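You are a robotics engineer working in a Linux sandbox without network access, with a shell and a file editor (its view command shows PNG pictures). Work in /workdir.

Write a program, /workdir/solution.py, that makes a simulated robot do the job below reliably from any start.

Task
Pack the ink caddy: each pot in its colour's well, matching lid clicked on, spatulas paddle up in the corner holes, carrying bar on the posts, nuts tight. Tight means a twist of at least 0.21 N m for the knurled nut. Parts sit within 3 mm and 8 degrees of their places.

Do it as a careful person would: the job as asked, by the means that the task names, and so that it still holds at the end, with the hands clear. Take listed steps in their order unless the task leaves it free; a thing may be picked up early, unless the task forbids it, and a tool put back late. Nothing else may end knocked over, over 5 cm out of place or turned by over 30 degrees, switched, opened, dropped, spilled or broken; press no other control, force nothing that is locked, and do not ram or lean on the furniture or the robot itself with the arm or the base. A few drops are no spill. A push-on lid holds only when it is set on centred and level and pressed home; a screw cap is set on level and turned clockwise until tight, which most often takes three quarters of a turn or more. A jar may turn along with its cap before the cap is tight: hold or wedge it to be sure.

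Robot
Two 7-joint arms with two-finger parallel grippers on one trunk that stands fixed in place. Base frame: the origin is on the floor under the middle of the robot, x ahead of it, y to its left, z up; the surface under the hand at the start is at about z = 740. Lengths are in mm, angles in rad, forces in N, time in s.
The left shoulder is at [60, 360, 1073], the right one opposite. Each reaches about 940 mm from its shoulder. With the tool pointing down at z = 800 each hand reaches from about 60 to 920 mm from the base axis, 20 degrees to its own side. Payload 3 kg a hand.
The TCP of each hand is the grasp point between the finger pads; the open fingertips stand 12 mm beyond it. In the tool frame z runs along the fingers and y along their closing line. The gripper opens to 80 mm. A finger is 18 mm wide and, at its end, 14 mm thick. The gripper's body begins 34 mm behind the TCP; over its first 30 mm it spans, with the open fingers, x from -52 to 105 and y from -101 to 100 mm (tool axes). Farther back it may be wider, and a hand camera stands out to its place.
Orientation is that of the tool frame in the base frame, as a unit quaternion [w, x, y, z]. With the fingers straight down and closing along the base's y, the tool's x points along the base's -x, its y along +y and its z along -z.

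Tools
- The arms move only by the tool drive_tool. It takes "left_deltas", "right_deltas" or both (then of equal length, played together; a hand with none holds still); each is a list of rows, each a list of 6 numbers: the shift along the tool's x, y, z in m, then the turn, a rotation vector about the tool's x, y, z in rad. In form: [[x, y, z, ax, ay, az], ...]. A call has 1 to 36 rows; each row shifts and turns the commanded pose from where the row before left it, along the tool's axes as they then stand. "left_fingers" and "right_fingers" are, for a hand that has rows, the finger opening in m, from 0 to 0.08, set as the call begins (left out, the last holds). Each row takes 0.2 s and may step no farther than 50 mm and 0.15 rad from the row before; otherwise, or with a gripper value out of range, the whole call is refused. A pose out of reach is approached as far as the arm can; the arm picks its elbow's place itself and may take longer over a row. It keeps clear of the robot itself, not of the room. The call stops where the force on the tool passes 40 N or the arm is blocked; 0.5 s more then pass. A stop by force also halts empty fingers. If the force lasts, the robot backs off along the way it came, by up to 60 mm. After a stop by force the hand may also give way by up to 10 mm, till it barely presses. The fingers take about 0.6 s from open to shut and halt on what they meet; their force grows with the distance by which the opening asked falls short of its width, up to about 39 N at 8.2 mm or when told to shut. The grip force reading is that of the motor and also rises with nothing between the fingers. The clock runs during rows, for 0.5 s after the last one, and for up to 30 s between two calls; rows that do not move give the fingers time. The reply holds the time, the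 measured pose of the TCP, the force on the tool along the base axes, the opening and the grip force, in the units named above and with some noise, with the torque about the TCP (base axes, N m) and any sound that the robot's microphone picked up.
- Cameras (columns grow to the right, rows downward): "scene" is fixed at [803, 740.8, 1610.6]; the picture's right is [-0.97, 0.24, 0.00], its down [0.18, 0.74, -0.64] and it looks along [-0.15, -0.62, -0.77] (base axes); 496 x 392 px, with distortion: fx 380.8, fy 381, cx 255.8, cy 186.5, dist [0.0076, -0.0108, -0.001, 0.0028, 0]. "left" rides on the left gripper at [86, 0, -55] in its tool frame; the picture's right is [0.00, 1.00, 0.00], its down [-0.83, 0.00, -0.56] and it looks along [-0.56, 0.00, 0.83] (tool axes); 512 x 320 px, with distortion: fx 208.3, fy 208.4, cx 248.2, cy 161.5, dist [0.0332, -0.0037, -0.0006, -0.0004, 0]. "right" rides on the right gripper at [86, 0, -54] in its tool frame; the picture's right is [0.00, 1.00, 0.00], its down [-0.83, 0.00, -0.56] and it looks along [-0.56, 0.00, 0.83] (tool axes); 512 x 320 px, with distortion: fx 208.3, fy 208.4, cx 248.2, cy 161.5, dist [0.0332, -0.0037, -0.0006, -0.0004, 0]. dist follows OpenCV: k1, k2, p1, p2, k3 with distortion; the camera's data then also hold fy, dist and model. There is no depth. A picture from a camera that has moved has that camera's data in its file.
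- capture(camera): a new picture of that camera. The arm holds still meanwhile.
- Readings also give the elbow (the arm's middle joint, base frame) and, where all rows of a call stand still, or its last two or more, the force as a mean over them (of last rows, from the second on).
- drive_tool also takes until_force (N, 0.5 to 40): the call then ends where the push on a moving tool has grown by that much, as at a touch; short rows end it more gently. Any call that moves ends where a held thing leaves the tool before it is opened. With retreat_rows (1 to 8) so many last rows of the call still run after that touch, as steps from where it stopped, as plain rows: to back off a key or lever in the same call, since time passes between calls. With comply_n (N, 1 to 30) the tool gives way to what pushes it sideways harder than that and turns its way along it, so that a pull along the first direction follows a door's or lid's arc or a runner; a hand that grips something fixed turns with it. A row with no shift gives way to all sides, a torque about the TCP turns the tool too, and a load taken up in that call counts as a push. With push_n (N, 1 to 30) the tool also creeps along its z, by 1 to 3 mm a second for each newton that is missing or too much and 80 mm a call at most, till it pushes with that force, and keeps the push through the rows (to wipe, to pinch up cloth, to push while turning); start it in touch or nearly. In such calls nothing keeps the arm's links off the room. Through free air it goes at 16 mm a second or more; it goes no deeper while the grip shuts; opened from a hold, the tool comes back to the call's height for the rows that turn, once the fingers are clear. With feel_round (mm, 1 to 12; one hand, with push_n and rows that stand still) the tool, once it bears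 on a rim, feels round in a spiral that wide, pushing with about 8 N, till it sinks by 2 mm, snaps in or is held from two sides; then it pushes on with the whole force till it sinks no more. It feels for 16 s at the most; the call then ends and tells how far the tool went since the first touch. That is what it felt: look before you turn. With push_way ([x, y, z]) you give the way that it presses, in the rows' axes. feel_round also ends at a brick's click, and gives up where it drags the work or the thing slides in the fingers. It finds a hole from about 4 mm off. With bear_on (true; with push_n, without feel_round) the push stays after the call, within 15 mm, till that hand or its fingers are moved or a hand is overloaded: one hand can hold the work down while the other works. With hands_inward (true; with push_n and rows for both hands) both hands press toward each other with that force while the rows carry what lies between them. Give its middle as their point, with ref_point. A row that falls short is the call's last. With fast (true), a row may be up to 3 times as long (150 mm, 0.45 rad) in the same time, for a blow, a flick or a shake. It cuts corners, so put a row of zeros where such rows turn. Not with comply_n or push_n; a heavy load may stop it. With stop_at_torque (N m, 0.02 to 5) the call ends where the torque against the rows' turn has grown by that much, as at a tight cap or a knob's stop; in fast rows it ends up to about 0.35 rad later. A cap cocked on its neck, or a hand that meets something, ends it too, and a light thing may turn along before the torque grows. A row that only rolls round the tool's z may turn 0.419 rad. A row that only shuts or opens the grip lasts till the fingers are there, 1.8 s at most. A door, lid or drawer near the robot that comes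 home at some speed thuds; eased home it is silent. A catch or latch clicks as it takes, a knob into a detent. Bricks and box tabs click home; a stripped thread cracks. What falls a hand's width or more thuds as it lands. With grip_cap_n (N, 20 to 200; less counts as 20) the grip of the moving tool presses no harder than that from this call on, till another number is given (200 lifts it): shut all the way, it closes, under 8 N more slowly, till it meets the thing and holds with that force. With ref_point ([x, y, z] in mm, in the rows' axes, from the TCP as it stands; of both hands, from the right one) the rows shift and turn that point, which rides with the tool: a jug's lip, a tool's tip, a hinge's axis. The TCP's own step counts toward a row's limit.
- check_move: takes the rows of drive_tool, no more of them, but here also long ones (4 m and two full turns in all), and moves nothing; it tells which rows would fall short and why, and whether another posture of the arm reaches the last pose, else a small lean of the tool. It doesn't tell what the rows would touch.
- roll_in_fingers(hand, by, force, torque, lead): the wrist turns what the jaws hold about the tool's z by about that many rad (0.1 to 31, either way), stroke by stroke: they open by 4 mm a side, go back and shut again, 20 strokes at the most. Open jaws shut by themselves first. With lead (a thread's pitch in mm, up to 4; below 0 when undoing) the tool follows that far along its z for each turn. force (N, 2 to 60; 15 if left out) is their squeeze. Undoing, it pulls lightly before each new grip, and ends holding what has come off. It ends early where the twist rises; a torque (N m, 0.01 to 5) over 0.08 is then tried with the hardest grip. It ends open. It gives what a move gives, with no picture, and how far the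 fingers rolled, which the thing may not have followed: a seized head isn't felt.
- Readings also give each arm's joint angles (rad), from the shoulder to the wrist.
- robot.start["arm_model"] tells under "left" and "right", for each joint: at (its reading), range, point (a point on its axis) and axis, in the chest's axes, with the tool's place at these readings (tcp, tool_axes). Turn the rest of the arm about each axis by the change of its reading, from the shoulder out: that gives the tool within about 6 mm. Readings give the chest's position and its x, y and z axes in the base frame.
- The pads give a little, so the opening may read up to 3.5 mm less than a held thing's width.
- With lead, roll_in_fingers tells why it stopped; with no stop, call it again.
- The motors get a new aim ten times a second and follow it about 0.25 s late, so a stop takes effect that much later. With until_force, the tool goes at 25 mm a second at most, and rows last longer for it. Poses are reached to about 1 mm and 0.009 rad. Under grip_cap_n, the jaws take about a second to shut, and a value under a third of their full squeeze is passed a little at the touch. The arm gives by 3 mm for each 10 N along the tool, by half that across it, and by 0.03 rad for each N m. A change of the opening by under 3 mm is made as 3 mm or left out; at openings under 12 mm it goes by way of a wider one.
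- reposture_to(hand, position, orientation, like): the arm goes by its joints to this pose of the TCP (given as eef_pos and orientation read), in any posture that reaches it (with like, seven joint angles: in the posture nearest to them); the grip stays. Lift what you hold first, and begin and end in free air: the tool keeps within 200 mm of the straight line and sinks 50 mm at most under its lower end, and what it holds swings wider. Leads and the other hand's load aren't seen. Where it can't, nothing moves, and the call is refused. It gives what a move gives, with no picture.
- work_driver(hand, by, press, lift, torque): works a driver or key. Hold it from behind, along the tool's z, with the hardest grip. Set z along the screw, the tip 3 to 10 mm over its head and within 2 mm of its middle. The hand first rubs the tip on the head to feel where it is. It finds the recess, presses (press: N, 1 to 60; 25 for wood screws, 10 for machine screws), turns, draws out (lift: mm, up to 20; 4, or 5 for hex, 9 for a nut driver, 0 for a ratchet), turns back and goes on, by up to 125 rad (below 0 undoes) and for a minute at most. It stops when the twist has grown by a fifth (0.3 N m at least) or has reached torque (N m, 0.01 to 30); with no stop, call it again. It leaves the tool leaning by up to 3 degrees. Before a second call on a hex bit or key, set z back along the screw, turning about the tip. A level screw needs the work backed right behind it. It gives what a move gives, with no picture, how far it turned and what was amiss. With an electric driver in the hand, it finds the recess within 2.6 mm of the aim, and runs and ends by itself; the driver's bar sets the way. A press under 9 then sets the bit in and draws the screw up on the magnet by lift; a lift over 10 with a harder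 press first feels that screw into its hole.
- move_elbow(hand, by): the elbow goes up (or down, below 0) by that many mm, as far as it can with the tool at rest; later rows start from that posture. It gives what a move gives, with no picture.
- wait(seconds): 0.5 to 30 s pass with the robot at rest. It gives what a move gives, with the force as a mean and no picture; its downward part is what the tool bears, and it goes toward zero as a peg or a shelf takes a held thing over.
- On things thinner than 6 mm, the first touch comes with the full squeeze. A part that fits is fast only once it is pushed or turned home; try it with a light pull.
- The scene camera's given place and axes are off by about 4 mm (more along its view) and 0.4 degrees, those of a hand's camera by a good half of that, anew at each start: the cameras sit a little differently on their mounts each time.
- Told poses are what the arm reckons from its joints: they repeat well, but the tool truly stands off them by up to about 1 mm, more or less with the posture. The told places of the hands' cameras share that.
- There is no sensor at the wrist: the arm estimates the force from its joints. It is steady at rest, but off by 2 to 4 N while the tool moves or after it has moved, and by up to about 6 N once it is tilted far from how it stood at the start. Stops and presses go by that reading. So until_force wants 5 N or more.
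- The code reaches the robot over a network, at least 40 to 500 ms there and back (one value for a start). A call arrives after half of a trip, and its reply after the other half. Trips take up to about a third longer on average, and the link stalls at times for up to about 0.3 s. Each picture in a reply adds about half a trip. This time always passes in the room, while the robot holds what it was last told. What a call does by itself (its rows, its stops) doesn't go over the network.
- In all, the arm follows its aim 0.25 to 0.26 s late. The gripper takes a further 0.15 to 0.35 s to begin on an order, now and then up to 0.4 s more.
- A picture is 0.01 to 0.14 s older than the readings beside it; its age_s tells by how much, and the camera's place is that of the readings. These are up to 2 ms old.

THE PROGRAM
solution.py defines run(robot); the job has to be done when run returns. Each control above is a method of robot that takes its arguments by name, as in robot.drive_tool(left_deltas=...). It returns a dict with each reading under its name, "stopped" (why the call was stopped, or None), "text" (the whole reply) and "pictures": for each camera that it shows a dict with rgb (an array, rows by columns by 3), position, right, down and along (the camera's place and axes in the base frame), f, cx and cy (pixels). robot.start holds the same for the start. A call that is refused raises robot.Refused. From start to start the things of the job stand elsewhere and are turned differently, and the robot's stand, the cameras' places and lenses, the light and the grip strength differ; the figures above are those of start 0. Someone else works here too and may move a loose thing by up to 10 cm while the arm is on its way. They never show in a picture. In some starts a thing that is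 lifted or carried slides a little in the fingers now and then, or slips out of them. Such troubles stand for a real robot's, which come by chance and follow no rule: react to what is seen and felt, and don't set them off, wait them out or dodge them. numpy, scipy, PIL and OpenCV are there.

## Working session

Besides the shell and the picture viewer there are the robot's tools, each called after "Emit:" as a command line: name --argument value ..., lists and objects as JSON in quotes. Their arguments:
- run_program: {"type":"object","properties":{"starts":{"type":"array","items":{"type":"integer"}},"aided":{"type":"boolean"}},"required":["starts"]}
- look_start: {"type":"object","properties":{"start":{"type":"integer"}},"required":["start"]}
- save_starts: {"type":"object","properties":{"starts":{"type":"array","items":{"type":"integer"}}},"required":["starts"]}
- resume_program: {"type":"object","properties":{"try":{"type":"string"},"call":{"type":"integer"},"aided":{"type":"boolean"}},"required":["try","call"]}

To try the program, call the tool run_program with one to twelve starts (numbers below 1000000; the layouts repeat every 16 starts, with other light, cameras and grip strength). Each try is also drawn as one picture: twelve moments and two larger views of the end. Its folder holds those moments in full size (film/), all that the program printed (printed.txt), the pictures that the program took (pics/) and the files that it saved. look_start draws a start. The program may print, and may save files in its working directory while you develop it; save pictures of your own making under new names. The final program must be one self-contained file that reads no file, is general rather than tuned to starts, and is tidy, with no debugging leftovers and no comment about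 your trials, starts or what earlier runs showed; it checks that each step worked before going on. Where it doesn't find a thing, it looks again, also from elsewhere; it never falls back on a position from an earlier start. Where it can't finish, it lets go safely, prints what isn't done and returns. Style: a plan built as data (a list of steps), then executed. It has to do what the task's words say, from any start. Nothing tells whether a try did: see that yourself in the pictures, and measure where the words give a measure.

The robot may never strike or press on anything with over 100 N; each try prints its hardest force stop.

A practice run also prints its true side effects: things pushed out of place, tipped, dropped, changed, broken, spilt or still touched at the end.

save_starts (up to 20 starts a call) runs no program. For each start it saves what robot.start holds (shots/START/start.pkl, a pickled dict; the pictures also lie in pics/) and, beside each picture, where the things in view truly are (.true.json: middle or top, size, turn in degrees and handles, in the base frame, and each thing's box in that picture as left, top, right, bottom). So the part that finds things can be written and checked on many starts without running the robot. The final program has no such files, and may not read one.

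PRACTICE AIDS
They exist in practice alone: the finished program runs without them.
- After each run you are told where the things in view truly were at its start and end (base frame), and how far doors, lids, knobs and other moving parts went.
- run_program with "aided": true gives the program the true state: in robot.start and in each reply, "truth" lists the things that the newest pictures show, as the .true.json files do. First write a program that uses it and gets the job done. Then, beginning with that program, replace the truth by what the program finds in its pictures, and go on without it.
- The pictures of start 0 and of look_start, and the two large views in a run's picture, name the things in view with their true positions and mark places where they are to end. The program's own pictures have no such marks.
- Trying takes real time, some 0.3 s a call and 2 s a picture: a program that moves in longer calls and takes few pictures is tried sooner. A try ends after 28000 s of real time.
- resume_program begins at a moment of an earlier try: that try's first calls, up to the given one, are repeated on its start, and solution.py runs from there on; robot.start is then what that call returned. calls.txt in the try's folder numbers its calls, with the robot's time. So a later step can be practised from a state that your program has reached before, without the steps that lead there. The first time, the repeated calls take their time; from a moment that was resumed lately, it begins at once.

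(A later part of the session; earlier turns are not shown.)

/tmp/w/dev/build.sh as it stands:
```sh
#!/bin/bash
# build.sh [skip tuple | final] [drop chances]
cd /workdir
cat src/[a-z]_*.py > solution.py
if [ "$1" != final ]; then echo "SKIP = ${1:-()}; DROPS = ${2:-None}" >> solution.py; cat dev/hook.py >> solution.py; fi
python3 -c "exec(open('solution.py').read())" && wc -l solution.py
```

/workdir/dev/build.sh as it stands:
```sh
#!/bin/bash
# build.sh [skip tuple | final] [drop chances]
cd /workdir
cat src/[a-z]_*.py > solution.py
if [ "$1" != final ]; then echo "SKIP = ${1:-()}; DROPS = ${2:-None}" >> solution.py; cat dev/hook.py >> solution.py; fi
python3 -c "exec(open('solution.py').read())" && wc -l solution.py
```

```bash
cd /workdir && sed -n 1,330p src/d_job.py
```

```text
# ---------------------------------------------------------------- the work

# frame: where a thing is to stand, on the caddy, on a pot or else in the base frame; entry: how far
# above that it begins to engage; turns: the ways it may be turned there, each with its cost;
# coaxial: whether the tool has to be on the thing's axis.
Place = namedtuple("Place", "on frame entry turns coaxial", defaults=[False])
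Grasp = namedtuple("Grasp", "cost arm way tool")
Drag = namedtuple("Drag", "cost arm tool shift")
Step = namedtuple("Step", "stage action thing place")

ANY_WAY = [(0, upright(0, 0, 0, yaw * DEG)) for yaw in range(0, 360, 10)]
LENGTHWISE = ANY_WAY[::18]
LENGTHWISE_FIRST = LENGTHWISE + [(30, turn) for _, turn in ANY_WAY]
LOOK_HEIGHT, HOVER = 65, 12
MOST_LEAN, FLOOR_GAP, HEADROOM = 57 * DEG, 2.2, 15
CONVINCING, LEAN_COST, SQUEEZE_COST = 0.47, 0.4 / DEG, 1000
PROBES = [(0, 0), (0, 0), (2, 0), (-2, 0), (4, 0), (-4, 0), (0, 1.5), (0, -1.5)]
LID_SEAT, NUT_SEAT = 42.5, SHOULDER + 11
NUT_PITCH = 1.25


def loose(width):
    """The opening with which the fingers pass a thing, a spatula's paddle included."""
    return max(width, 17) + 9


def hold_frame(thing, hold):
    return untwisted(thing.pose) if hold.yaws is ALL_ROUND else thing.pose


class Packer:
    """Finds the things and does the steps of the job."""

    def __init__(self, robot):
        self.robot, self.bench = robot, Bench()
        self.arms = [Arm(robot, side) for side in ("right", "left")]
        self.held, self.grip, self.width = None, None, 0
        self.wells = {}

    # ------------------------------------------------------------ looking

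    def use(self, arm):
        for other in self.arms:
            if other is not arm:
                other.park()
        self.arm = arm
        arm.unwind()

    def look_at(self, target, twist, distance):
        self.arm.travel(self.arm.viewpoint(target, twist, distance), within=10, opening=80)
        return self.arm.look()

    def locate_caddy(self):
        """Looks for the caddy in the first pictures, then from above the table."""
        def views():
            yield [View(picture) for picture in self.robot.start["pictures"].values()]
            for arm in self.arms:
                self.use(arm)
                yield [self.look_at(np.array([x, 150 * arm.outward, TABLE_Z]), 45, 350) for x in (480, 720)]

        for group in views():
            found = max((find_caddy(view, (650, 0), (450, 650), np.arange(0, 360, 4) * DEG)
                         for view in group), key=lambda found: found.support * (found.count > 300))
            if found.support > 0.5:
                return upright(*found.pose[:2, 3], BOARD_Z, yaw_of(found.pose))
        raise Trouble("the caddy is not found")

    def calibrate_arm(self):
        """Calibrates the arm's camera on the caddy; returns the pictures that this took."""
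        bench, arm = self.bench, self.arm
        for twists in ((135, 45, -45, -135), (-120, -40, 40, 120)):
            target = bench.caddy.pose[:3, 3] + (0, 30 * arm.outward, DECK)
            views, lenses = [], []
            for twist, distance in zip(twists, (190, 150, 190, 150)):
                views.append(self.look_at(target, twist, distance))
                lenses.append(inverse(arm.tool) @ views[-1].told)
            try:
                arm.mount, bench.caddy.pose = calibrate(views, bench.caddy.pose)
            except Trouble:
                found = find_caddy(views[-2], target[:2], (300, 350), np.arange(0, 360, 4) * DEG)
                bench.caddy.pose = upright(*found.pose[:2, 3], BOARD_Z, yaw_of(found.pose))
                continue
            arm.lens = np.mean(lenses, axis=0)
            for view in views:
                view.set_mount(arm.mount)
            return views
        raise Trouble(f"the {arm.side} camera cannot be calibrated")

    def side_views(self, twists=(-60, 45, 120)):
        """Pictures of the arm's side of the board and of the table in front of it."""
        middle, side = self.bench.caddy.pose[:3, 3], self.arm.outward
        targets = ((0, 320 * side, 20), (0, 320 * side, 20), (-190, 100 * side, 10))
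        return [self.look_at(middle + target, twist, 240) for target, twist in zip(targets, twists)]

    def survey(self):
        bench, views = self.bench, []
        bench.caddy.pose = self.locate_caddy()
        for arm in self.arms:
            self.use(arm)
            views += self.calibrate_arm() + self.side_views()
        middle = bench.caddy.pose[:3, 3]
        guess = Chart(views, middle[:2], (450, 650), 3).match(
            BOARD.top(), TABLE_Z, yaws=np.arange(-30, 31) * DEG)[0][0]
        board = fit(BOARD, guess, views, (5, 5, 0, 0, 0, 0.02), reaches=(6, 4, 2, 2))
        if board.support < 0.3:
            raise Trouble("the board is not found")
        bench.board.pose = board.pose
        misfits = [colour_misfit(COLOURS, views, bench.caddy.pose @ pose((*well, 0)), WELL_PAINT)
                   for well in WELLS]
        self.wells = {list(COLOURS)[index]: well
                      for well, index in zip(WELLS, linear_sum_assignment(misfits)[1])}
        bench.take_stock(views, middle - (50, 0, 0), (320, 560))
        self.hunt()

    def look_round(self, at, twists, distance):
        """Pictures of a place from those of the given sides that an arm can reach."""
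        self.use(min(self.arms, key=lambda arm: max(norm((at - arm.shoulder)[:2]), 720) + (arm is not self.arm)))
        arm, views = self.arm, []
        for twist in sorted(twists, reverse=bool(arm.twist(arm.tool) * arm.outward > 0)):
            if arm.spare_reach(arm.viewpoint(at, twist, distance)) > -5:
                with suppress(Trouble):
                    views.append(self.look_at(at, twist, distance))
        return views

    def follow_caddy(self):
        """Makes sure of the caddy's place, and searches for it if it has been moved."""
        bench, at = self.bench, self.bench.caddy.pose[:3, 3] + DECK * UP
        views = self.look_round(at, (45,), 200)
        if not any(map(bench.measure_caddy, views)):
            views += self.look_round(at, (-60, 135), 260)
            if not views or not bench.trace_caddy(views):
                raise Impasse("the caddy is not found")

    def pin_down(self, thing, fits):
        """The best fit after a closer look at the first of the given ones."""
        at = middle_of(thing.shape, fits[0].pose)
        views = self.look_round(at, (-50, 45, 135), max(110, TRAVEL_Z - at[2]))
        if not views:
            return fits[0]
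        return self.bench.rummage(thing, views, at, 16, [found.pose for found in fits[:6]])[0]

    def hunt(self):
        """Looks for what is missing: where it was last seen, then ever farther from there."""
        bench, visited, leads = self.bench, [], {thing: [] for thing in self.bench.things}
        tiles = list(apply(bench.board.pose, lattice((220, 220), (480, 240), (0, 1))))
        while bench.missing():
            wanted = bench.missing()[0]
            first = middle_of(wanted.shape, (wanted.haunts or [bench.caddy.pose])[-1])
            spots = [spot for spot in [first] + sorted(tiles, key=lambda tile: norm(tile - first))
                     if all(norm((spot - old)[:2]) > 40 for old in visited)]
            if not spots:
                if not wanted.adopt(leads[wanted], wanted.kind.sure):
                    raise Impasse(f"the {wanted} is not found")
                continue
            at = np.append(spots[0][:2], BOARD_Z + 20)
            visited.append(at)
            views = self.look_round(at, (-100, 0, 100), 220)
            bench.check(views, at, 200)
            for thing in bench.missing() if views else []:
                fits = bench.rummage(thing, views, at, 130, thing.haunts[-4:])
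                if fits[0].support > max(0.8 * CONVINCING, thing.kind.sure):
                    leads[thing].append(self.pin_down(thing, fits))
                    thing.adopt(leads[thing], max(CONVINCING, thing.kind.sure + 0.08))

    def measure_grip(self, view):
        """Finds from a picture how the held thing sits in the fingers, and whether it has slid."""
        tool, thing = self.arm.tool, self.held
        others = self.bench.around(tool[:3, 3], 60, thing)
        still = fit(thing.shape, tool @ self.grip, [view], (0.5, 0.3, 0.4, 0.005, 0.008, 0.02), others, tool)
        swung = [tool @ pose(turn=(0, angle * DEG, 0)) @ self.grip for angle in range(-36, 37, 3)]
        shifts = lattice((9, 1), (0, 1), (12, 1)) @ tool[:3, :3].T
        slid = [fit(thing.shape, start, [view], (1, 0.3, 1.5, 0.01, 0.04, 0.02), others, tool)
                for start in search(thing.shape, swung, shifts, [view], others, count=3)]
        best = max([still] + slid, key=lambda found: found.support + 0.1 * (found is still))
        if best.support > thing.kind.sure:
            self.grip = inverse(tool) @ best.pose

    # ------------------------------------------------------------ choosing how to hold things

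    def rate(self, arm, tools, opening, thing, drop=0):
        """What each tool pose costs in lean, turn, reach and room; infinite where it won't do.

        drop says how far the thing may still be above the floor when the fingers touch that.
        """
        costs = np.full(len(tools), np.inf)
        spare = np.array([arm.spare_reach(tool) for tool in tools])
        usable = np.flatnonzero(spare > 0)
        if len(usable):
            hand = hand_points(opening)
            points = np.array([apply(tools[i], hand) for i in usable])
            drawn = points + DRAW * np.array([way_out(tools[i]) for i in usable])[:, None]
            room = self.bench.clearance(np.hstack([points, drawn]), thing)
            gap = (self.bench.floor_gap(points) + drop * (hand[:, 2] > 0)).min(axis=1)
            scrape = (FLOOR_GAP - self.bench.floor_gap(points).min(axis=1)).clip(0)
            twists = np.array([arm.twist(tools[i]) for i in usable]) - arm.twist(arm.tool)
            leans = np.array([lean_of(tools[i]) for i in usable])
            setbacks = np.array([arm.setbacks_at(tools[i]) for i in usable])
            cost = (LEAN_COST * leans + 0.02 * abs(twists) / DEG + 0.15 * (25 - spare[usable]).clip(0)
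                    + 3 * (9 - room).clip(0) + 60 * (2.2 - room).clip(0) + SQUEEZE_COST * (room < 0)
                    + 5 * scrape + 40 * setbacks)
            costs[usable] = np.where((room > -3) & (gap > 0.7), cost, np.inf)
        return costs

    def grasp_tool(self, thing, hold, yaw, lean, roll):
        """The tool's pose for a hold, as much higher as the floor calls for and the pads allow."""
        tool = hold_frame(thing, hold) @ upright(0, 0, 0, yaw * DEG) @ tool_pose(hold.middle, 0, lean * DEG, roll * DEG)
        finger = finger_points(loose(hold.width))
        fingers = apply(tool, np.vstack([finger, finger * (1, -1, 1)]))
        pad_depth = np.abs(way_out(tool) @ tool[:3, :3]) @ (9, 0, 12)
        lifts = np.linspace(hold.lift, max(hold.lift, pad_depth - 2.4), 12)
        gaps = self.bench.floor_gap(fingers + lifts[:, None, None] * way_out(tool)).min(axis=1)
        return backed(tool, lifts[np.minimum(gaps, FLOOR_GAP).argmax()])

    @staticmethod
    def styles(thing):
        """Groups of ways to grip a thing that differ in their yaw only, each with its least cost."""
        groups = []
        leans = range(-176, 180, 8 if tilt_of(thing.pose) < 0.1 else 4)
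        for hold in thing.kind.holds:
            frames = {yaw: hold_frame(thing, hold) @ upright(0, 0, 0, yaw * DEG) for yaw in hold.yaws}
            for lean, roll in product(leans, hold.rolls):
                hand = tool_pose(hold.middle, 0, lean * DEG, roll * DEG)
                slants = {yaw: lean_of(frame @ hand) for yaw, frame in frames.items()}
                ways = [(hold, yaw, lean, roll) for yaw, slant in slants.items() if slant < MOST_LEAN]
                if ways:
                    groups.append((hold.cost + LEAN_COST * min(slants.values()), ways))
        return sorted(groups, key=lambda group: group[0])

    def grasps(self, thing, ways):
        """For each arm that can grip a thing in one of these ways, the best of them."""
        hold, tools = ways[0][0], [self.grasp_tool(thing, *way) for way in ways]
        cramped = thing.distance(np.array([apply(tool, HAND_BODY) for tool in tools])).min(axis=1) < 4
        for arm in [] if cramped.all() else self.arms:
            costs = np.where(cramped, np.inf, self.rate(arm, tools, loose(hold.width), thing))
            best = costs.argmin()
            yield Grasp(costs[best] + hold.cost + 5 * (arm is not self.arm), arm, ways[best], tools[best])

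    @staticmethod
    def grip_from(tool, thing, way):
        """How a thing sits in the fingers once they have shut on it and centred it."""
        hold, yaw = way[:2]
        grip = inverse(tool) @ thing.pose @ upright(0, 0, 0, yaw * DEG * thing.kind.round)
        return pose((0, -apply(grip, hold.middle[2] * UP)[1], 0)) @ grip

    @staticmethod
    def goal(thing, place, turn):
        frame = place.frame if place.on is None else place.on.pose @ place.frame
        if tilt_of(turn) < 0.01:
            return frame @ turn
        return settled(thing.shape, frame @ turn, frame[:2, 3], frame[2, 3])

    def placing(self, arm, thing, grip, width, place):
        """The cost of setting a thing down, and the best turn for that."""
        back = inverse(grip)
        most_lean, drop = (MOST_LEAN + 8 * DEG, 10) if thing is self.held else (MOST_LEAN, 6)
        options = [(extra, turn) for extra, turn in place.turns if lean_of(turn @ back) < most_lean]
        askew = norm(grip[:2, 3]) > 1.7 or max(lean_of(back), tilt_of(thing.pose)) > 3.5 * DEG
        if not options or place.coaxial and askew:
            return np.inf, None
        extras, turns = zip(*options)
        tools = [self.goal(thing, place, turn) @ back for turn in turns]
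        costs = self.rate(arm, tools, loose(width), thing, 0 if place.entry else drop) + extras
        return costs.min(), turns[costs.argmin()]

    def choose(self, thing, places, least):
        """The best grasp under a cost to take a thing to one of the places, and that place; or None."""
        best = None
        for bound, ways in self.styles(thing) if places else []:
            if bound > least:
                break
            for grasp, (rank, place) in product(self.grasps(thing, ways), enumerate(places)):
                cost = grasp.cost + 2 * rank
                if cost < least:
                    grip = self.grip_from(grasp.tool, thing, grasp.way)
                    cost += self.placing(grasp.arm, thing, grip, grasp.way[0].width, place)[0]
                if cost < least:
                    least, best = cost, (grasp, place)
        return best

    def best_way(self, thing, place, limit):
        """A grasp that leads straight to the place, else to a free one."""
        return (self.choose(thing, [place] if place else [], limit)
                or self.choose(thing, self.free_places(thing), limit))

    def drags(self, thing):
        """Ways to slide a thing, with the shut fingers on top of it, to where it can be gripped."""
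        start, places = thing.pose, self.free_places(thing)
        rim = apply(start, thing.shape.edges[:, 0])
        tools = []
        for middle, yaw in sorted({(hold.middle, hold.yaws[0]) for hold in thing.kind.holds}):
            spot = apply(start @ upright(0, 0, 0, yaw * DEG), middle)
            spot[2] = max(rim[norm((rim - spot)[:, :2], axis=1) < 20, 2], default=spot[2] + 6)
            tools += presses(spot)
        costs = {arm: self.rate(arm, tools, 0, thing) for arm in self.arms}
        lengthwise = np.linalg.svd((rim - rim.mean(axis=0)) * (1, 1, 0))[2][0]
        for angle, length in product(range(0, 360, 30), (25, 55)):
            shift = length * apply(upright(0, 0, 0, angle * DEG), lengthwise)
            room = self.bench.clearance(rim + np.linspace(0, 1, 8)[:, None, None] * shift, thing)
            if room.min() > min(room[0], 3) - 2.5:
                thing.pose = pose(shift) @ start
                choice, thing.pose = self.choose(thing, places[:3], 300), start
                outlook = (choice[0].cost if choice else 300) - 2 * room[-1]
                for arm in self.arms:
                    totals = costs[arm] + self.rate(arm, [pose(shift) @ tool for tool in tools], 0, thing)
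                    yield Drag(totals.min() + outlook, arm, tools[totals.argmin()], shift)

    def free_places(self, thing):
        """Roomy places for a thing on the board or just before it, the handiest first."""
        bench, kind, ranked = self.bench, thing.kind, []
        tilts = sorted({way * tilt for tilt in kind.tilts for way in (1, -1)})
        side_up = inverse(untwisted(thing.pose)) @ thing.pose if kind is SPATULAS else np.eye(4)
        turns = [(abs(tilt) * (0.2 if kind is BARS else 1.2), turn @ pose(turn=(0, tilt * DEG, 0)) @ side_up)
                 for tilt in tilts for _, turn in (LENGTHWISE if kind is BARS else ANY_WAY[::2])]
        wanted = 45.0 if kind.round else 100.0
        yaw = wrap(yaw_of(bench.board.pose), np.pi)
        foot = apply(upright(0, 0, 0, yaw), (POT if kind is SPATULAS else kind.shape).edges[:, 0]) * (1, 1, 0)
        shifts = lattice((330, 15), (420, 15), (0, 1))
        spots = apply(upright(*bench.board.pose[:3, 3], yaw), shifts[shifts[:, 0] < BOARD_HALF[0]])
        spots = spots[[all(norm((spot - arm.shoulder)[:2]) < 780 for arm in self.arms) for spot in spots]]
        points = spots[:, None] + foot[::3]
        outside = (np.abs(apply(inverse(bench.board.pose), points)[..., :2]) - BOARD_HALF).max(axis=-1)
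        for z, fits in ((BOARD_Z, outside.max(axis=1) < -8), (TABLE_Z, outside.min(axis=1) > 35)):
            room = np.full(fits.sum(), wanted)
            for other in bench.around(bench.board.pose[:3, 3], 900, thing):
                room = np.minimum(room, other.distance(points[fits] + (BOARD_HEIGHT + 3) * UP).min(axis=1))
            ranked += [(norm(spot[:2] - thing.pose[:2, 3]) + 360 * (1 - free / wanted), upright(*spot[:2], z, yaw))
                       for spot, free in zip(spots[fits], room) if free > wanted / 3]
```

```bash
cd /workdir && sed -n 331,700p src/d_job.py; cat dev/hook.py
```

```text
        frames, tried = [], [pose(middle_of(kind.shape, haunt)) for haunt in thing.haunts[-8:]]
        for _, frame in sorted(ranked, key=lambda entry: entry[0]):
            if len(frames) < 8 and all(apart(frame, other) > 40 for other in frames + tried):
                frames.append(frame)
        stands = [Place(None, stand.pose, STAND_HEIGHT, ANY_WAY) for stand in bench.fixtures
                  if kind is SPATULAS and stand.shape is STAND and bench.around(stand.pose[:3, 3], 20) == [stand]]
        return stands + [Place(None, frame, 0, turns) for frame in frames]

    # ------------------------------------------------------------ picking and placing

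    def approach(self, thing, grasp):
        """Brings a hand over a thing and looks; returns the grasp if all is still as planned."""
        bench, (hold, _, *slant) = self.bench, grasp.way
        self.use(grasp.arm)
        self.arm.travel(backed(grasp.tool, LOOK_HEIGHT), opening=loose(hold.width) + 12)
        view = self.arm.look()
        found = bench.measure(thing, [thing.pose], [view], 7.5)
        if found.support < 0.8 * thing.kind.sure:
            thing.lose()
            return None
        thing.pose = found.pose
        bench.check([view], grasp.tool[:3, 3], 150, thing)
        tools = {yaw: self.grasp_tool(thing, hold, yaw, *slant) for yaw in hold.yaws}
        turn, yaw = min((norm(turn_of(inverse(tool) @ grasp.tool)), yaw) for yaw, tool in tools.items())
        cost = self.rate(self.arm, [tools[yaw]], loose(hold.width), thing)[0]
        if (turn > 0.4 or apart(tools[yaw], grasp.tool) > 12 or cost > grasp.cost + SQUEEZE_COST / 2
                or bench.missing()):
            return None
        return grasp._replace(way=(hold, yaw, *slant), tool=tools[yaw])

    def drag(self, thing):
        """Slides a low thing out of a tight spot; returns whether there was a way to do that."""
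        drags = [] if thing.kind is POTS else [drag for drag in self.drags(thing) if drag.cost < SQUEEZE_COST]
        if not drags:
            return False
        _, arm, tool, shift = min(drags, key=lambda drag: drag.cost)
        self.use(arm)
        arm.travel(raised(tool, 20), opening=0)
        arm.setbacks.append(tool)
        if arm.lower(30, step=3):
            arm.drive(pose(shift) @ arm.tool, step=5, push_n=10, push_way=(-tool[2, :3]).tolist())
            thing.pose = pose(shift) @ thing.pose
        arm.rise(TRAVEL_Z)
        thing.lose()
        return True

    def holds(self):
        return abs(self.arm.opening - self.width + 1) < 3.5 and not self.arm.emptied

    def pick(self, thing, grasp):
        arm, self.width = self.arm, grasp.way[0].width
        arm.move(backed(grasp.tool, LOOK_HEIGHT - 15), opening=loose(self.width))
        arm.drive(backed(grasp.tool, DRAW), grasp.tool, step=4.5, until_force=7)
        if arm.tool[2, 3] > grasp.tool[2, 3] + 3:
            raise Trouble(f"the hand met something above the {thing}")
        arm.shut()
        if not self.holds():
            thing.lose()
            raise Trouble(f"the fingers missed the {thing}")
        self.held, self.grip = thing, self.grip_from(arm.tool, thing, grasp.way)
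        thing.packed = False
        thing.haunts.append(thing.pose)

    def carry(self, goal):
        """Takes the held thing to the goal, low and round what stands in the way."""
        arm, terrain = self.arm, Terrain(self.bench, self.held)
        line = np.array([arm.tool[:2, 3], goal[:2, 3]])
        if self.held.kind is not BARS:
            line = terrain.route(*line, arm.shoulder)
        lengths = np.append(0, np.cumsum(norm(np.diff(line, axis=0), axis=1)))
        turn = 2 * norm(turn_of(inverse(arm.tool) @ arm.between(arm.tool, goal, [0.5])[0]))
        fractions = np.linspace(0, 1, 2 + int(max(lengths[-1] / 25, turn / 0.11)))
        path = arm.between(arm.tool, goal, fractions)
        for tool, fraction in zip(path, fractions):
            tool[:3, 3] = *(np.interp(fraction * lengths[-1], lengths, axis) for axis in line.T), 0
        load = np.vstack([apply(self.grip, self.held.shape.edges[:, 0]), hand_points(self.width)])
        heights = HEADROOM - terrain.gaps(np.array([apply(tool, load) for tool in path]))
        heights[-1] = max(heights[-1], goal[2, 3])
        heights[0] = max(heights[0], arm.tool[2, 3])
        rows_off = np.abs(np.subtract.outer(*[range(len(path))] * 2))
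        heights = (heights - 30 * (rows_off - 1).clip(0)).max(axis=1)
        path = [raised(tool, height) for tool, height in zip(path, heights)]
        arm.move(path[0], step=30)
        arm.expect_no(arm.follow(path[1:]))
        arm.move(goal, step=10, until_force=12)

    def aim(self, place, turn, probe):
        """Looks and corrects until the held thing hangs over its place, off it by the probe's shift."""
        arm, thing = self.arm, self.held
        for _ in range(4):
            view = arm.look()
            self.measure_grip(view)
            thing.pose = arm.tool @ self.grip
            if place.on and not self.bench.measure_caddy(view):
                raise Trouble("the caddy is not where it was")
            cost, turn = self.placing(arm, thing, self.grip, self.width, place._replace(turns=[(0, turn)]))
            if not np.isfinite(cost):
                raise Trouble(f"the {thing} has shifted too far in the fingers")
            shift = apply(upright(0, 0, 0, heading(arm.tool)), (*probe, place.entry + HOVER))
            hover = pose(shift) @ self.goal(thing, place, turn) @ inverse(self.grip)
            change = inverse(arm.tool) @ hover
            arm.move(hover, step=20)
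            if norm(change[:3, 3]) < 5 and norm(turn_of(change)) < 0.05:
                return
        raise Trouble(f"the {thing} does not keep still in the fingers")

    def insert(self, place):
        """Carries the held thing to a place and lowers it until it bears there; returns its pose."""
        arm, thing = self.arm, self.held
        cost, turn = self.placing(arm, thing, self.grip, self.width, place)
        if not np.isfinite(cost):
            raise Trouble(f"the {thing} cannot be set down as it is held")
        thing.haunts.append(self.goal(thing, place, turn))
        self.carry(raised(thing.haunts[-1] @ inverse(self.grip), place.entry + HOVER))
        allowed = min(place.entry / 2, 5) if place.entry else HOVER
        for probe in PROBES if place.entry else PROBES[:2]:
            self.aim(place, turn, probe)
            goal, hover = self.goal(thing, place, turn), arm.tool
            touched = arm.lower(place.entry + HOVER + 8, step=3)
            if not self.holds():
                raise Trouble(f"the {thing} has slipped out of the fingers")
            if place.entry and abs((arm.tool @ self.grip - goal)[2, 3]) > 1.5:
                self.measure_grip(arm.look())
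            if touched and (arm.tool @ self.grip - goal)[2, 3] < allowed:
                return goal
            arm.move(raised(arm.tool, hover[2, 3] - arm.tool[2, 3]), step=20)
        raise Trouble(f"the {thing} does not go into its place")

    def let_go(self, frame):
        thing, self.held = self.held, None
        thing.pose = frame
        self.arm.drive(opening=max(loose(self.width), self.arm.opening))
        self.arm.move(backed(self.arm.tool, DRAW), backed(self.arm.tool, LOOK_HEIGHT), within=15, step=25)

    def confirm(self, thing, place):
        """Looks whether a thing that was let go stands as it should."""
        bench, view = self.bench, self.arm.look()
        thing.packed = place.on is not None
        if thing.packed:
            bench.measure_caddy(view)
        goal = thing.pose
        guesses = [goal]
        if not thing.packed and tilt_of(goal) < 65 * DEG:
            guesses = [upright(*place.frame[:3, 3], yaw_of(goal))]
        found = bench.measure(thing, guesses, [view], 2.5 if thing.packed else 12.5)
        if found.support < (0.7 if thing.packed else 1) * thing.kind.sure:
            thing.lose()
            raise Trouble(f"the {thing} is not where it was let go")
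        thing.pose = found.pose
        miss = (found.pose - goal)[:3, 3] / (6, 6, 3)
        if thing.packed and (norm(miss) > 1 or tilt_of(found.pose) > 8 * DEG):
            thing.packed = False
            raise Trouble(f"the {thing} does not sit right")

    def set_down(self, place):
        thing = self.held
        self.let_go(self.insert(place))
        self.confirm(thing, place)

    def fetch(self, thing, place):
        """Gets a thing into a hand that can take it to the place, or to a free one if that is None.

        Where no grasp serves, it is first set down elsewhere, dragged, or gripped with the fingers
        squeezing by. Returns the place.
        """
        for count in range(8):
            self.hunt()
            choice = self.best_way(thing, place, SQUEEZE_COST)
            if not choice and count < 4 and self.drag(thing):
                continue
            choice = choice or self.best_way(thing, place, np.inf)
            if not choice:
                raise Trouble(f"the {thing} cannot be gripped where it is")
            grasp, target = self.approach(thing, choice[0]), choice[1]
            if grasp:
                self.pick(thing, grasp)
                if place is None or target is place:
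                    return target
                self.set_down(target)
        raise Trouble(f"the {thing} cannot be fetched")

    def recover(self):
        """After trouble: frees the hand, setting down what it holds, and lifts it clear."""
        arm, thing = self.arm, self.held
        arm.drive()
        if thing and self.holds():
            thing.pose = arm.tool @ self.grip
            places = [place for place in self.free_places(thing)
                      if self.placing(arm, thing, self.grip, self.width, place)[0] < SQUEEZE_COST]
            for place in places[:3]:
                with suppress(Trouble):
                    if self.held and self.holds():
                        return self.set_down(place)
        if self.held:
            if self.holds():
                arm.lower(arm.tool[2, 3] - TABLE_Z)
            self.held, thing.pose = None, arm.tool @ self.grip
            thing.lose()
        arm.drive(opening=max(arm.opening, self.width) + 5)
        arm.rise(TRAVEL_Z)

    # ------------------------------------------------------------ the steps

    def lay_aside(self, bar, _):
        """Moves the bar away from the caddy while the hand can still get at it."""
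        self.hunt()
        if self.bench.caddy.distance(apply(bar.pose, BAR.edges[:, 0])).min() < 90:
            self.seat(bar, None)

    def seat(self, thing, place):
        self.set_down(self.fetch(thing, place))

    def click_on(self, lid, place):
        """Sets a lid on its pot and presses it home with the shut fingers."""
        self.fetch(lid, place)
        arm = self.arm
        arm.clicked = False
        self.set_down(place)
        tools = presses(apply(lid.pose, (0, 0, 19)))
        costs = self.rate(arm, tools, 0, lid)
        for force in (30, 34):
            if not arm.clicked and costs.min() < SQUEEZE_COST:
                arm.shut()
                arm.travel(tools[costs.argmin()])
                arm.lower(35, force, step=2)
                arm.drive(raised(arm.tool, 50), step=25)
        if not arm.clicked:
            lid.packed = False
            raise Trouble(f"the {lid} does not click on")

    def spin(self, seated, by, **options):
        """Rolls a nut on its stud; as the hand drifts in that, it is then centred anew."""
        arm = self.arm
        turned, stop = arm.roll(by, lead=np.copysign(NUT_PITCH, by), **options)
        if arm.opening > self.width + 5:
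            arm.move(tool_pose(seated[:3, 3] + 19 * UP, heading(arm.tool)), step=10)
        return turned, stop

    def screw_on(self, nut, place):
        """Sets a nut on its stud and turns it down until it is tight."""
        self.fetch(nut, place)
        seated = raised(self.insert(place), NUT_SEAT - place.frame[2, 3])
        total, stop = 0, ""
        for _ in range(14):
            if not stop:
                turned, stop = self.spin(seated, 2 * np.pi, force=15, torque=0.3)
                total += turned
        if "nothing" in stop:
            raise Trouble("the nut has come off its stud")
        if "torque" not in stop or total * NUT_PITCH / (2 * np.pi) < 5:
            for _ in range(10):
                self.spin(seated, -2 * np.pi, force=30, torque=0.5)
                if self.holds():
                    raise Trouble("the nut does not run down its stud")
            self.let_go(seated)
            raise Impasse("a nut is stuck on its stud")
        self.spin(seated, 0.8, force=60, torque=0.4)
        self.let_go(seated)
        try:
            self.confirm(nut, place)
        except Trouble as trouble:
            raise Impasse(trouble) from None

    def plan(self):
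        """The job as a list of steps."""
        bench, caddy = self.bench, self.bench.caddy
        bar = bench.all_of(BARS)[0]
        pairs = sorted(zip(bench.all_of(POTS), bench.all_of(LIDS)),
                       key=lambda pair: apply(caddy.pose, (*self.wells[pair[0].colour], 0))[1])

        def socket(at, foot, mouth, turns=ANY_WAY, coaxial=False):
            return Place(caddy, pose((*at, foot)), mouth - foot, turns, coaxial)

        def paired(kind, seats):
            things, spots = bench.all_of(kind), apply(caddy.pose, [(*seat, 0) for seat in seats])
            ways = [[0 if thing.pose is None else norm(thing.pose[:3, 3] - spot) ** 2 for thing in things]
                    for spot in spots]
            order = sorted(zip(*linear_sum_assignment(ways)), key=lambda pair: spots[pair[0], 1])
            return [(things[j], seats[i]) for i, j in order]

        return [
            Step(0, self.lay_aside, bar, None),
            *[Step(1, self.seat, pot, socket(self.wells[pot.colour], FLOOR, DECK)) for pot, _ in pairs],
            *[Step(2, self.click_on, lid, Place(pot, pose(LID_SEAT * UP), 8, ANY_WAY)) for pot, lid in pairs[::-1]],
            *[Step(3, self.seat, spatula, socket(hole, FLOOR, DECK, LENGTHWISE_FIRST))
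              for spatula, hole in paired(SPATULAS, HOLES)],
            Step(4, self.seat, bar, socket((0, 0), SHOULDER, STUD_TIP, LENGTHWISE)),
            *[Step(5, self.screw_on, nut, socket(post, STUD_TIP - 3, STUD_TIP, coaxial=True))
              for nut, post in paired(NUTS, POSTS)[::-1]],
        ]

    def attempt(self, step):
        """Tries a step twice; returns the trouble if it fails both times."""
        for _ in range(2):
            try:
                return step.action(step.thing, step.place)
            except Trouble as error:
                trouble = error
                if not self.arm.emptied:
                    self.arm.setbacks.append(self.arm.goal)
                self.recover()
                self.follow_caddy()
        return trouble

    def execute(self, steps):
        """Does the steps stage by stage, coming back to those that failed."""
        for stage in sorted({step.stage for step in steps}):
            pending = [step for step in steps if step.stage == stage]
            for _ in range(3):
                troubles = [self.attempt(step) for step in pending]
                pending = [step for step, trouble in zip(pending, troubles) if trouble]
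            if pending and pending[0].place:
                raise next(filter(None, troubles))


def run(robot):
    packer = Packer(robot)
    try:
        packer.survey()
        packer.execute(packer.plan())
    except (Trouble, Impasse, robot.Refused) as trouble:
        print("Giving up:", trouble)
        with suppress(robot.Refused):
            packer.recover()
    packer.arm.rise(TRAVEL_Z + 80)
    undone = [str(thing) for thing in packer.bench.things if not thing.packed]
    print("Not done: " + ", ".join(undone) if undone else "The caddy is packed.")


# ======== development hooks
import pickle as _pickle, time as _time, traceback as _tb
np.set_printoptions(precision=1, suppress=True, linewidth=220)
_trace = []; REPLAY = False; _armed = [False, 0]; _cases = []; _dropped = set()
def _say(*a):
    _trace.append(' '.join(str(x) for x in a))
def _P(f):
    if f is None: return 'None'
    return f"[{f[0,3]:.1f} {f[1,3]:.1f} {f[2,3]:.1f} y{yaw_of(f)/DEG:.1f} t{tilt_of(f)/DEG:.1f}]"
class _Tap:
    def __init__(s, robot):
        if robot.start['t'] > 1:
            robot.start = {**robot.start, 'chest position': [0, 0, 1073.], 'arm_model': {'left': {'point': [[60, 360, 0.]]}, 'right': {'point': [[60, -360, 0.]]}}, 'pictures': robot.capture(camera='scene')['pictures'], 'left_joint angles': [0.089, -0.23, 0.087, 2.257, 0.023, 1.115, 0.164], 'right_joint angles': [0.126, 0.19, 0.086, 1.841, -0.017, 1.11, 0.216]}
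        s.robot = robot; s.start = robot.start; s.Refused = robot.Refused; s.log = [('start', {}, robot.start)]; s.t = robot.start['t']; s.t0 = _time.time()
    def __getattr__(s, name):
        def call(**kw):
            if name == 'drive_tool' and _armed[0] and 'until_force' not in kw: _armed[0] -= 1; go = not _armed[0]
            else: go = False
            if go:
                _armed[0] = 0; h = 'left' if 'left_deltas' in kw else 'right'; rows = kw[h + '_deltas']; k = _rng.randint(min(1, len(rows) - 1), max(2, len(rows) - 1))
                if k: r = call(**{h + '_deltas': rows[:k]})
                if k and r['stopped']: return r
                r = call(**{h + '_deltas': (rows[k:k + 3] + [[0.] * 6])[:3], h + '_fingers': (_armed[1] + 4) / 1000})
                _say('!! INDUCED DROP'); return {**r, 'stopped': 'the held thing left the tool', 'text': 'the held thing left the tool'}
            r = getattr(s.robot, name)(**kw); s.log.append((name, kw, r))
            if name != 'capture' and name != 'check_move':
                s.t = r['t']; h = kw.get('hand') or ('left' if 'left_deltas' in kw else 'right')
                extra = [l for l in r['text'].split('\n') if not l.startswith(('stops so far', 'left_', 'right_', 't:', 'chest', 'truth', 'left joints', 'right joints'))]
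                opts = ' '.join(f"{k.split('_')[-1]}={v:.3g}" for k, v in kw.items() if 'deltas' not in k and k not in ('hand', 'push_way', 'position', 'orientation', 'like'))
                w, x, y, z = r[h + '_orientation']; T = pose(r[h + '_eef_pos'], Rotation.from_quat([x, y, z, w]).as_rotvec()) @ FINGERS_DOWN
                _say(f"    #{len(s.log)-1} t{r['t']:.0f} {h[0]} n{len(kw.get(h+'_deltas', []))} {_P(T)} F{r[h+'_contact_force']} o{r[h+'_opening']} {opts} {' '.join(extra).replace('; the commanded pose now lies on the row' + chr(39) + 's line, as far along as the tool got', '')[:260]}")
            else:
                _say(f"    #{len(s.log)-1} {name} {kw.get('camera', '')}")
            return r
        return call
def _wrap(cls, name, before=None, after=None):
    f = getattr(cls, name)
    def g(self, *a, **k):
        if before: _say(before(self, *a, **k))
        r = f(self, *a, **k)
        if after: _say(after(self, r, *a, **k))
        return r
    setattr(cls, name, g)
_fit = fit; _fits = []
def fit(*a, **k):
    r = _fit(*a, **k); _fits.append(r); del _fits[:-5]; return r
def _init(self, *a):
    Exception.__init__(self, *a); _say('!! TROUBLE', *a)
Trouble.__init__ = _init
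for _n in ('lay_aside', 'seat', 'click_on', 'screw_on'):
    _wrap(Packer, _n, before=lambda s, t, p, n=_n: f"== {n} {t} {_P(t.pose)}")
_wrap(Packer, 'hunt', before=lambda s: f"  hunt {[str(t) for t in s.bench.missing()]}", after=lambda s, r: f"  hunted {[str(t) for t in s.bench.missing()]}")
_wrap(Bench, 'trace_caddy', after=lambda s, r, v: f'!! TRACED {r} {_P(s.caddy.pose)}')
_wrap(Packer, 'recover', before=lambda s: "  recover")
_wrap(Packer, 'survey', after=lambda s, r: f"caddy {_P(s.bench.caddy.pose)} board {_P(s.bench.board.pose)} " + ' '.join(f"{t} {_P(t.pose)}" for t in s.bench.things))
_wrap(Packer, 'pick', before=lambda s, t, g: f"  pick {t} {g.arm.side} cost {g.cost:.1f} {g.way[0].middle} {g.way[1:]} {_P(g.tool @ FINGERS_DOWN)}")
_wrap(Packer, 'set_down', before=lambda s, p: f"  set_down {_P(p.frame)}")
_wrap(Packer, 'insert', after=lambda s, r, p: f"  inserted d{(s.arm.tool @ s.grip)[:3,3] - r[:3,3]}")
_wrap(Packer, 'confirm', after=lambda s, r, t, p: f"  confirmed")
_mg = Packer.measure_grip
def _measure_grip(s, v):
    g = s.grip
    try: _mg(s, v)
    finally:
        d = s.grip @ inverse(g); _say(f"  grip {s.held} d{d[:3,3]} r{turn_of(d)/DEG} foot{s.grip[:3,3]} s", *[f"{f.support:.2f}" for f in _fits[-4:]], _fits[-1].count)
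Packer.measure_grip = _measure_grip
_wrap(Bench, 'measure_caddy', after=lambda s, r, v: f"  caddy {r} {_P(_fits[-1].pose)} s{_fits[-1].support:.2f} n{_fits[-1].count}")
_ms = Bench.measure
def _measure(s, t, guesses, views, span=5.0):
    r = _ms(s, t, guesses, views, span)
    if t.pose is not None: _say(f"  measure {t} {_P(r.pose)} d{r.pose[:3,3] - guesses[0][:3,3]} s{r.support:.2f} n{r.count}")
    elif r.support > 0.7 * t.kind.sure: _say(f"  spot {t.kind.name} {_P(r.pose)} s{r.support:.2f} n{r.count}")
    return r
Bench.measure = _measure
_wrap(Thing, 'lose', before=lambda t: f"!! LOST {t} {_P(t.pose)}")
_look = Arm.look
def _look2(s):
    v = _look(s); v.i = len(_tap.log) - 1; return v
Arm.look = _look2
_rum = Bench.rummage
def _rummage(b, t, views, at, half, hints):
    r = _rum(b, t, views, at, half, hints); m = middle_of(t.shape, r[0].pose)
    if not _cases or _cases[-1]['call'] != views[0].i:
        _cases.append(dict(call=views[0].i, at=at, views=[v.i for v in views], things=[(t.pose, t.packed, list(t.haunts) or None) for t in b.things], caddy=b.caddy.pose, board=b.board.pose, fixtures=[(len(f.shape.edges), f.pose) for f in b.fixtures]))
    _say(f"  {'rummage' if half > 50 else 'closer'} {t} #{views[0].i} at {at[:2]} mid {m} t{tilt_of(r[0].pose)/DEG:.0f}", *[f"{f.support:.2f}" for f in r[:3]], '| other', *[f"{f.support:.2f}" for f in r if norm(middle_of(t.shape, f.pose) - m) > 15][:1]); return r
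Bench.rummage = _rummage
_ref = Bench.refine; _refs = []
def _refine(*a):
    _refs.append(_ref(*a)); return _refs[-1]
Bench.refine = _refine
_wrap(Packer, 'pin_down', before=lambda s, t, f: _refs.clear() or '  pin_down', after=lambda s, r, t, f: f"  pinned {t} {_P(r.pose)} {r.support:.2f}")
Impasse.__init__ = _init
_wrap(Packer, 'drag', before=lambda s, t: f'  drag? {t} {_P(t.pose)}', after=lambda s, r, t: f'!! DRAGGED {r}')
if DROPS:
    _carry = Packer.carry
    def _carry2(s, goal):
        if id(s.held) not in _dropped and _rng.rand() < DROPS.get(s.held.kind.name, 0):
            _dropped.add(id(s.held)); _armed[:] = 1 + (_rng.rand() < .88), s.width
        _carry(s, goal)
    Packer.carry = _carry2
    def _execute(s, steps):
        for step in steps:
            if step.thing in s.bench.things and (not step.place or step.place.on in s.bench.things + [s.bench.caddy]):
                try:
                    if s.attempt(step) and s.attempt(step): _say('!! FAILED', step.thing); print('failed', step.thing)
                except Impasse as e:
                    print(e); s.recover()
                    for t in s.bench.missing(): s.bench.things.remove(t)
    Packer.execute = _execute
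if SKIP:
    _plan = Packer.plan
    Packer.plan = lambda s: [x for x in _plan(s) if x.stage not in SKIP]
_run = run
def run(robot):
    global _tap, _rng
    _tap = _Tap(robot); _rng = np.random.RandomState(int(_tap.start['pictures']['scene']['rgb'].sum()) % 100000)
    try:
        _run(_tap)
    except Exception:
        _say(_tb.format_exc()); print(_tb.format_exc()[-500:])
    finally:
        print('real', round(_time.time() - _tap.t0), 'cpu', round(_time.process_time()), 'troubles', sum(l.startswith('!!') for l in _trace))
        if not REPLAY:
            open('trace.txt', 'w').write('\n'.join(_trace) + '\n')
            slim = [(n, kw, {**r, 'pictures': {c: {k: v for k, v in p.items() if k != 'rgb'} for c, p in r.get('pictures', {}).items()}}) for n, kw, r in _tap.log]
            _pickle.dump(_cases, open('cases.pkl', 'wb')); _pickle.dump(slim, open('log.pkl', 'wb'))
```

```bash
cd /workdir && dev/build.sh "()" && (timeout 550 python3 dev/t_plan.py 0 1 2 3 4 5 6 7 > /tmp/p1.txt 2>&1 & timeout 550 python3 dev/t_plan.py 8 9 10 11 12 13 14 15 > /tmp/p2.txt 2>&1; wait; cat /tmp/p1.txt /tmp/p2.txt)
```

```text
1896 solution.py
0 44 carc l34(-62(0, 17) y-90 l17 z775>y-90 l3 z758) via[425. 110. 743.]t14 | spas r11(97(-8, 0) y0 l8 z854>y0 l8 z860) | nutn l11(10.5(0, 0) y0 l24 z758>y0 l0 z755) via[516. 155. 740.]t0 l0
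1 50 carc l13(-62(0, 9) y-90 l9 z774>y-90 l2 z756) via[375. 110. 741.]t7 | nutn l63(10.5(64, 0) y-2 l28 z763>y-0 l34 z758) via[471. 155. 744.]t30 l0
2 39 carc l53(-78(-16, 17) y-92 l23 z777>y-90 l16 z760) via[425.  60. 743.]t14 | spas r8(97(-8, 0) y0 l8 z854>y0 l8 z860) | nutn l11(10.5(0, 0) y0 l24 z758>y0 l0 z755) via[516. 105. 740.]t0 l0
3 51 carc l7 via[326. 110. 740.]t0 | nutn l63(10.5(64, 0) y-2 l28 z763>y-0 l34 z758) via[421. 155. 744.]t30 l0
4 36 carc l34(-62(0, 17) y-90 l17 z775>y-90 l3 z758) via[425. 110. 743.]t14 | spas r11(97(-8, 0) y0 l8 z854>y0 l8 z860) | nutn l11(10.5(0, 0) y0 l24 z758>y0 l0 z755) via[516. 155. 740.]t0 l0
5 50 carc l7 via[326. 110. 740.]t0 | nutn l63(10.5(64, 0) y-2 l28 z763>y-0 l34 z758) via[421. 155. 744.]t30 l0
6 37 carc r4 via[326.  10. 740.]t0 | nutn l11(10.5(0, 0) y0 l24 z758>y0 l0 z755) via[416.  55. 740.]t0 l0
7 62 carc r5 via[326.  10. 740.]t0 | nutn l63(10.5(-44, 0) y171 l49 z766>y-100 l28 z756) via[417.  58. 742.]t16 l0
8 43 carc l7 via[326.  60. 740.]t0 | nutn l11(10.5(0, 0) y0 l24 z758>y0 l0 z755) via[416. 105. 740.]t0 l0
9 58 carc r15(-62(0, -14) y90 l14 z774>y90 l0 z757) via[375.  10. 743.]t14 | nutn l63(10.5(-44, 0) y171 l49 z766>y-100 l28 z756) via[467.  58. 742.]t16 l0
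10 34 carc l20(-62(0, 14) y-90 l14 z774>y-90 l0 z757) via[425. 160. 743.]t14 | yell r7 via[ 681. -110.  752.]t0 l11 | spas r20(97(16, 0) y0 l16 z854>y180 l16 z860) | nutn l11(10.5(0, 0) y0 l24 z758>y0 l0 z755) via[516. 205. 740.]t0 l0
11 51 carc l13(-62(0, 9) y-90 l9 z774>y-90 l2 z756) via[375. 110. 741.]t7 | nutn l63(10.5(64, 0) y-2 l28 z763>y-0 l34 z758) via[471. 155. 744.]t30 l0
12 35 carc l7 via[326. 110. 740.]t0 | nutn l11(10.5(0, 0) y0 l24 z758>y0 l0 z755) via[416. 155. 740.]t0 l0
13 54 carc l14(-62(0, 9) y-90 l9 z774>y-90 l2 z756) via[375.  60. 741.]t7 | nutn l62(10.5(-56, 0) y177 l35 z763>y180 l26 z758) via[471. 105. 744.]t30 l0
14 34 carc l9 via[376. 160. 740.]t0 | spas r7(97(-8, 0) y0 l8 z854>y0 l8 z860) | nutn l11(10.5(0, 0) y0 l24 z758>y0 l0 z755) via[466. 205. 740.]t0 l0
15 60 carc l7 via[326.  60. 740.]t0 | nutn l64(10.5(-60, 0) y177 l31 z763>y-100 l30 z758) via[417. 110. 744.]t30 l0
```

```bash
cd /workdir && dev/build.sh "()" "{'pot':.3,'lid':.35,'spatula':.45,'carrying bar':.45,'nut':.5}" && cat dev/smoke.py dev/tr.sh dev/f.sh && ls runs | tail -20
```

```text
1896 solution.py
"""runs solution.py against the survey of a logged run, then an ideal stub, to catch slips of the pen"""
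import sys,pickle,glob,os,cv2,numpy as np
run=sys.argv[1]
log=pickle.load(open(f'runs/{run}/log.pkl','rb'))
fs=sorted((int(os.path.basename(f).split('_')[0]),f) for f in glob.glob(f'runs/{run}/pics/*.png'))
files=dict(zip([i for i,l in enumerate(log) if l[0]=='capture'],[f for k,f in fs if k]))
for c,p in log[0][2]['pictures'].items(): p['rgb']=cv2.imread(f'runs/{run}/pics/000_{c}.png')[...,::-1]
G={}; exec(open('solution.py').read(),G); G['REPLAY']=True
Rot=G['Rotation']; pose=G['pose']
class R:
    start=log[0][2]; Refused=KeyboardInterrupt; state=dict(log[0][2]); n=0
    def tool(s,h): w,x,y,z=s.state[h+'_orientation']; return pose(s.state[h+'_eef_pos'],Rot.from_quat([x,y,z,w]).as_rotvec())
    def drive_tool(s,**k):
        h='left' if 'left_deltas' in k else 'right'; T=s.tool(h); s.n+=1
        if s.n>int(sys.argv[2]): raise SystemExit
        for r in k[h+'_deltas']:
            assert np.linalg.norm(r[:3])<=.05 and np.linalg.norm(r[3:])<=.15,r
            T=T@pose(np.array(r[:3])*1000,r[3:])
        x,y,z,w=Rot.from_matrix(T[:3,:3]).as_quat(); s.state={**s.state,h+'_eef_pos':T[:3,3].tolist(),h+'_orientation':[w,x,y,z],'text':'','stopped':None,'pictures':{}}
        if h+'_fingers' in k: s.state[h+'_opening']=k[h+'_fingers']*1000 or G['_packer'].width
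        return s.state
    def capture(s,camera):
        T=s.tool(camera); best=min((i for i in files if log[i][1]['camera']==camera),key=lambda i:np.linalg.norm(np.array(log[i][2]['pictures'][camera]['position'])-(T@[86,0,-55,1])[:3]))
        log[best][2]['pictures'][camera]['rgb']=cv2.imread(files[best])[...,::-1]; return log[best][2]
_i=G['Packer'].__init__
def init(s,r): _i(s,r); G['_packer']=s
G['Packer'].__init__=init
try: G['run'](R())
except SystemExit: pass
print('\n'.join(l[:170] for l in G['_trace'] if not l.startswith('    #'))[-int(sys.argv[3]):])
#!/bin/bash
# tr.sh run... : troubles with their step
for r in "$@"; do echo "=== $r"; grep -n '^!!\|^==' runs/$r/trace.txt | cut -c1-100 | awk '/!!/{if(p!="")print p; p=""; print; next}{p=$0}' | head -${N:-40}; done
#!/bin/bash
sed -n "$2p" runs/$1/trace.txt | sed 's/^ *//; s/stopped in row \([0-9]*\) ([a-z]* hand): the force on the tool changed by as much as was asked/TOUCH\1/; s/\[ */[/g; s/  */ /g' | sed "s/hardest press of.*//" | cut -c1-${3:-230}
015_start137
015_start138
015_start139
015_start140
015_start141
015_start142
016_start143
016_start144
016_start145
016_start146
016_start147
016_start148
016_start149
016_start150
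016_start151
016_start152
016_start153
016_start154
017_start148
018_start146
```

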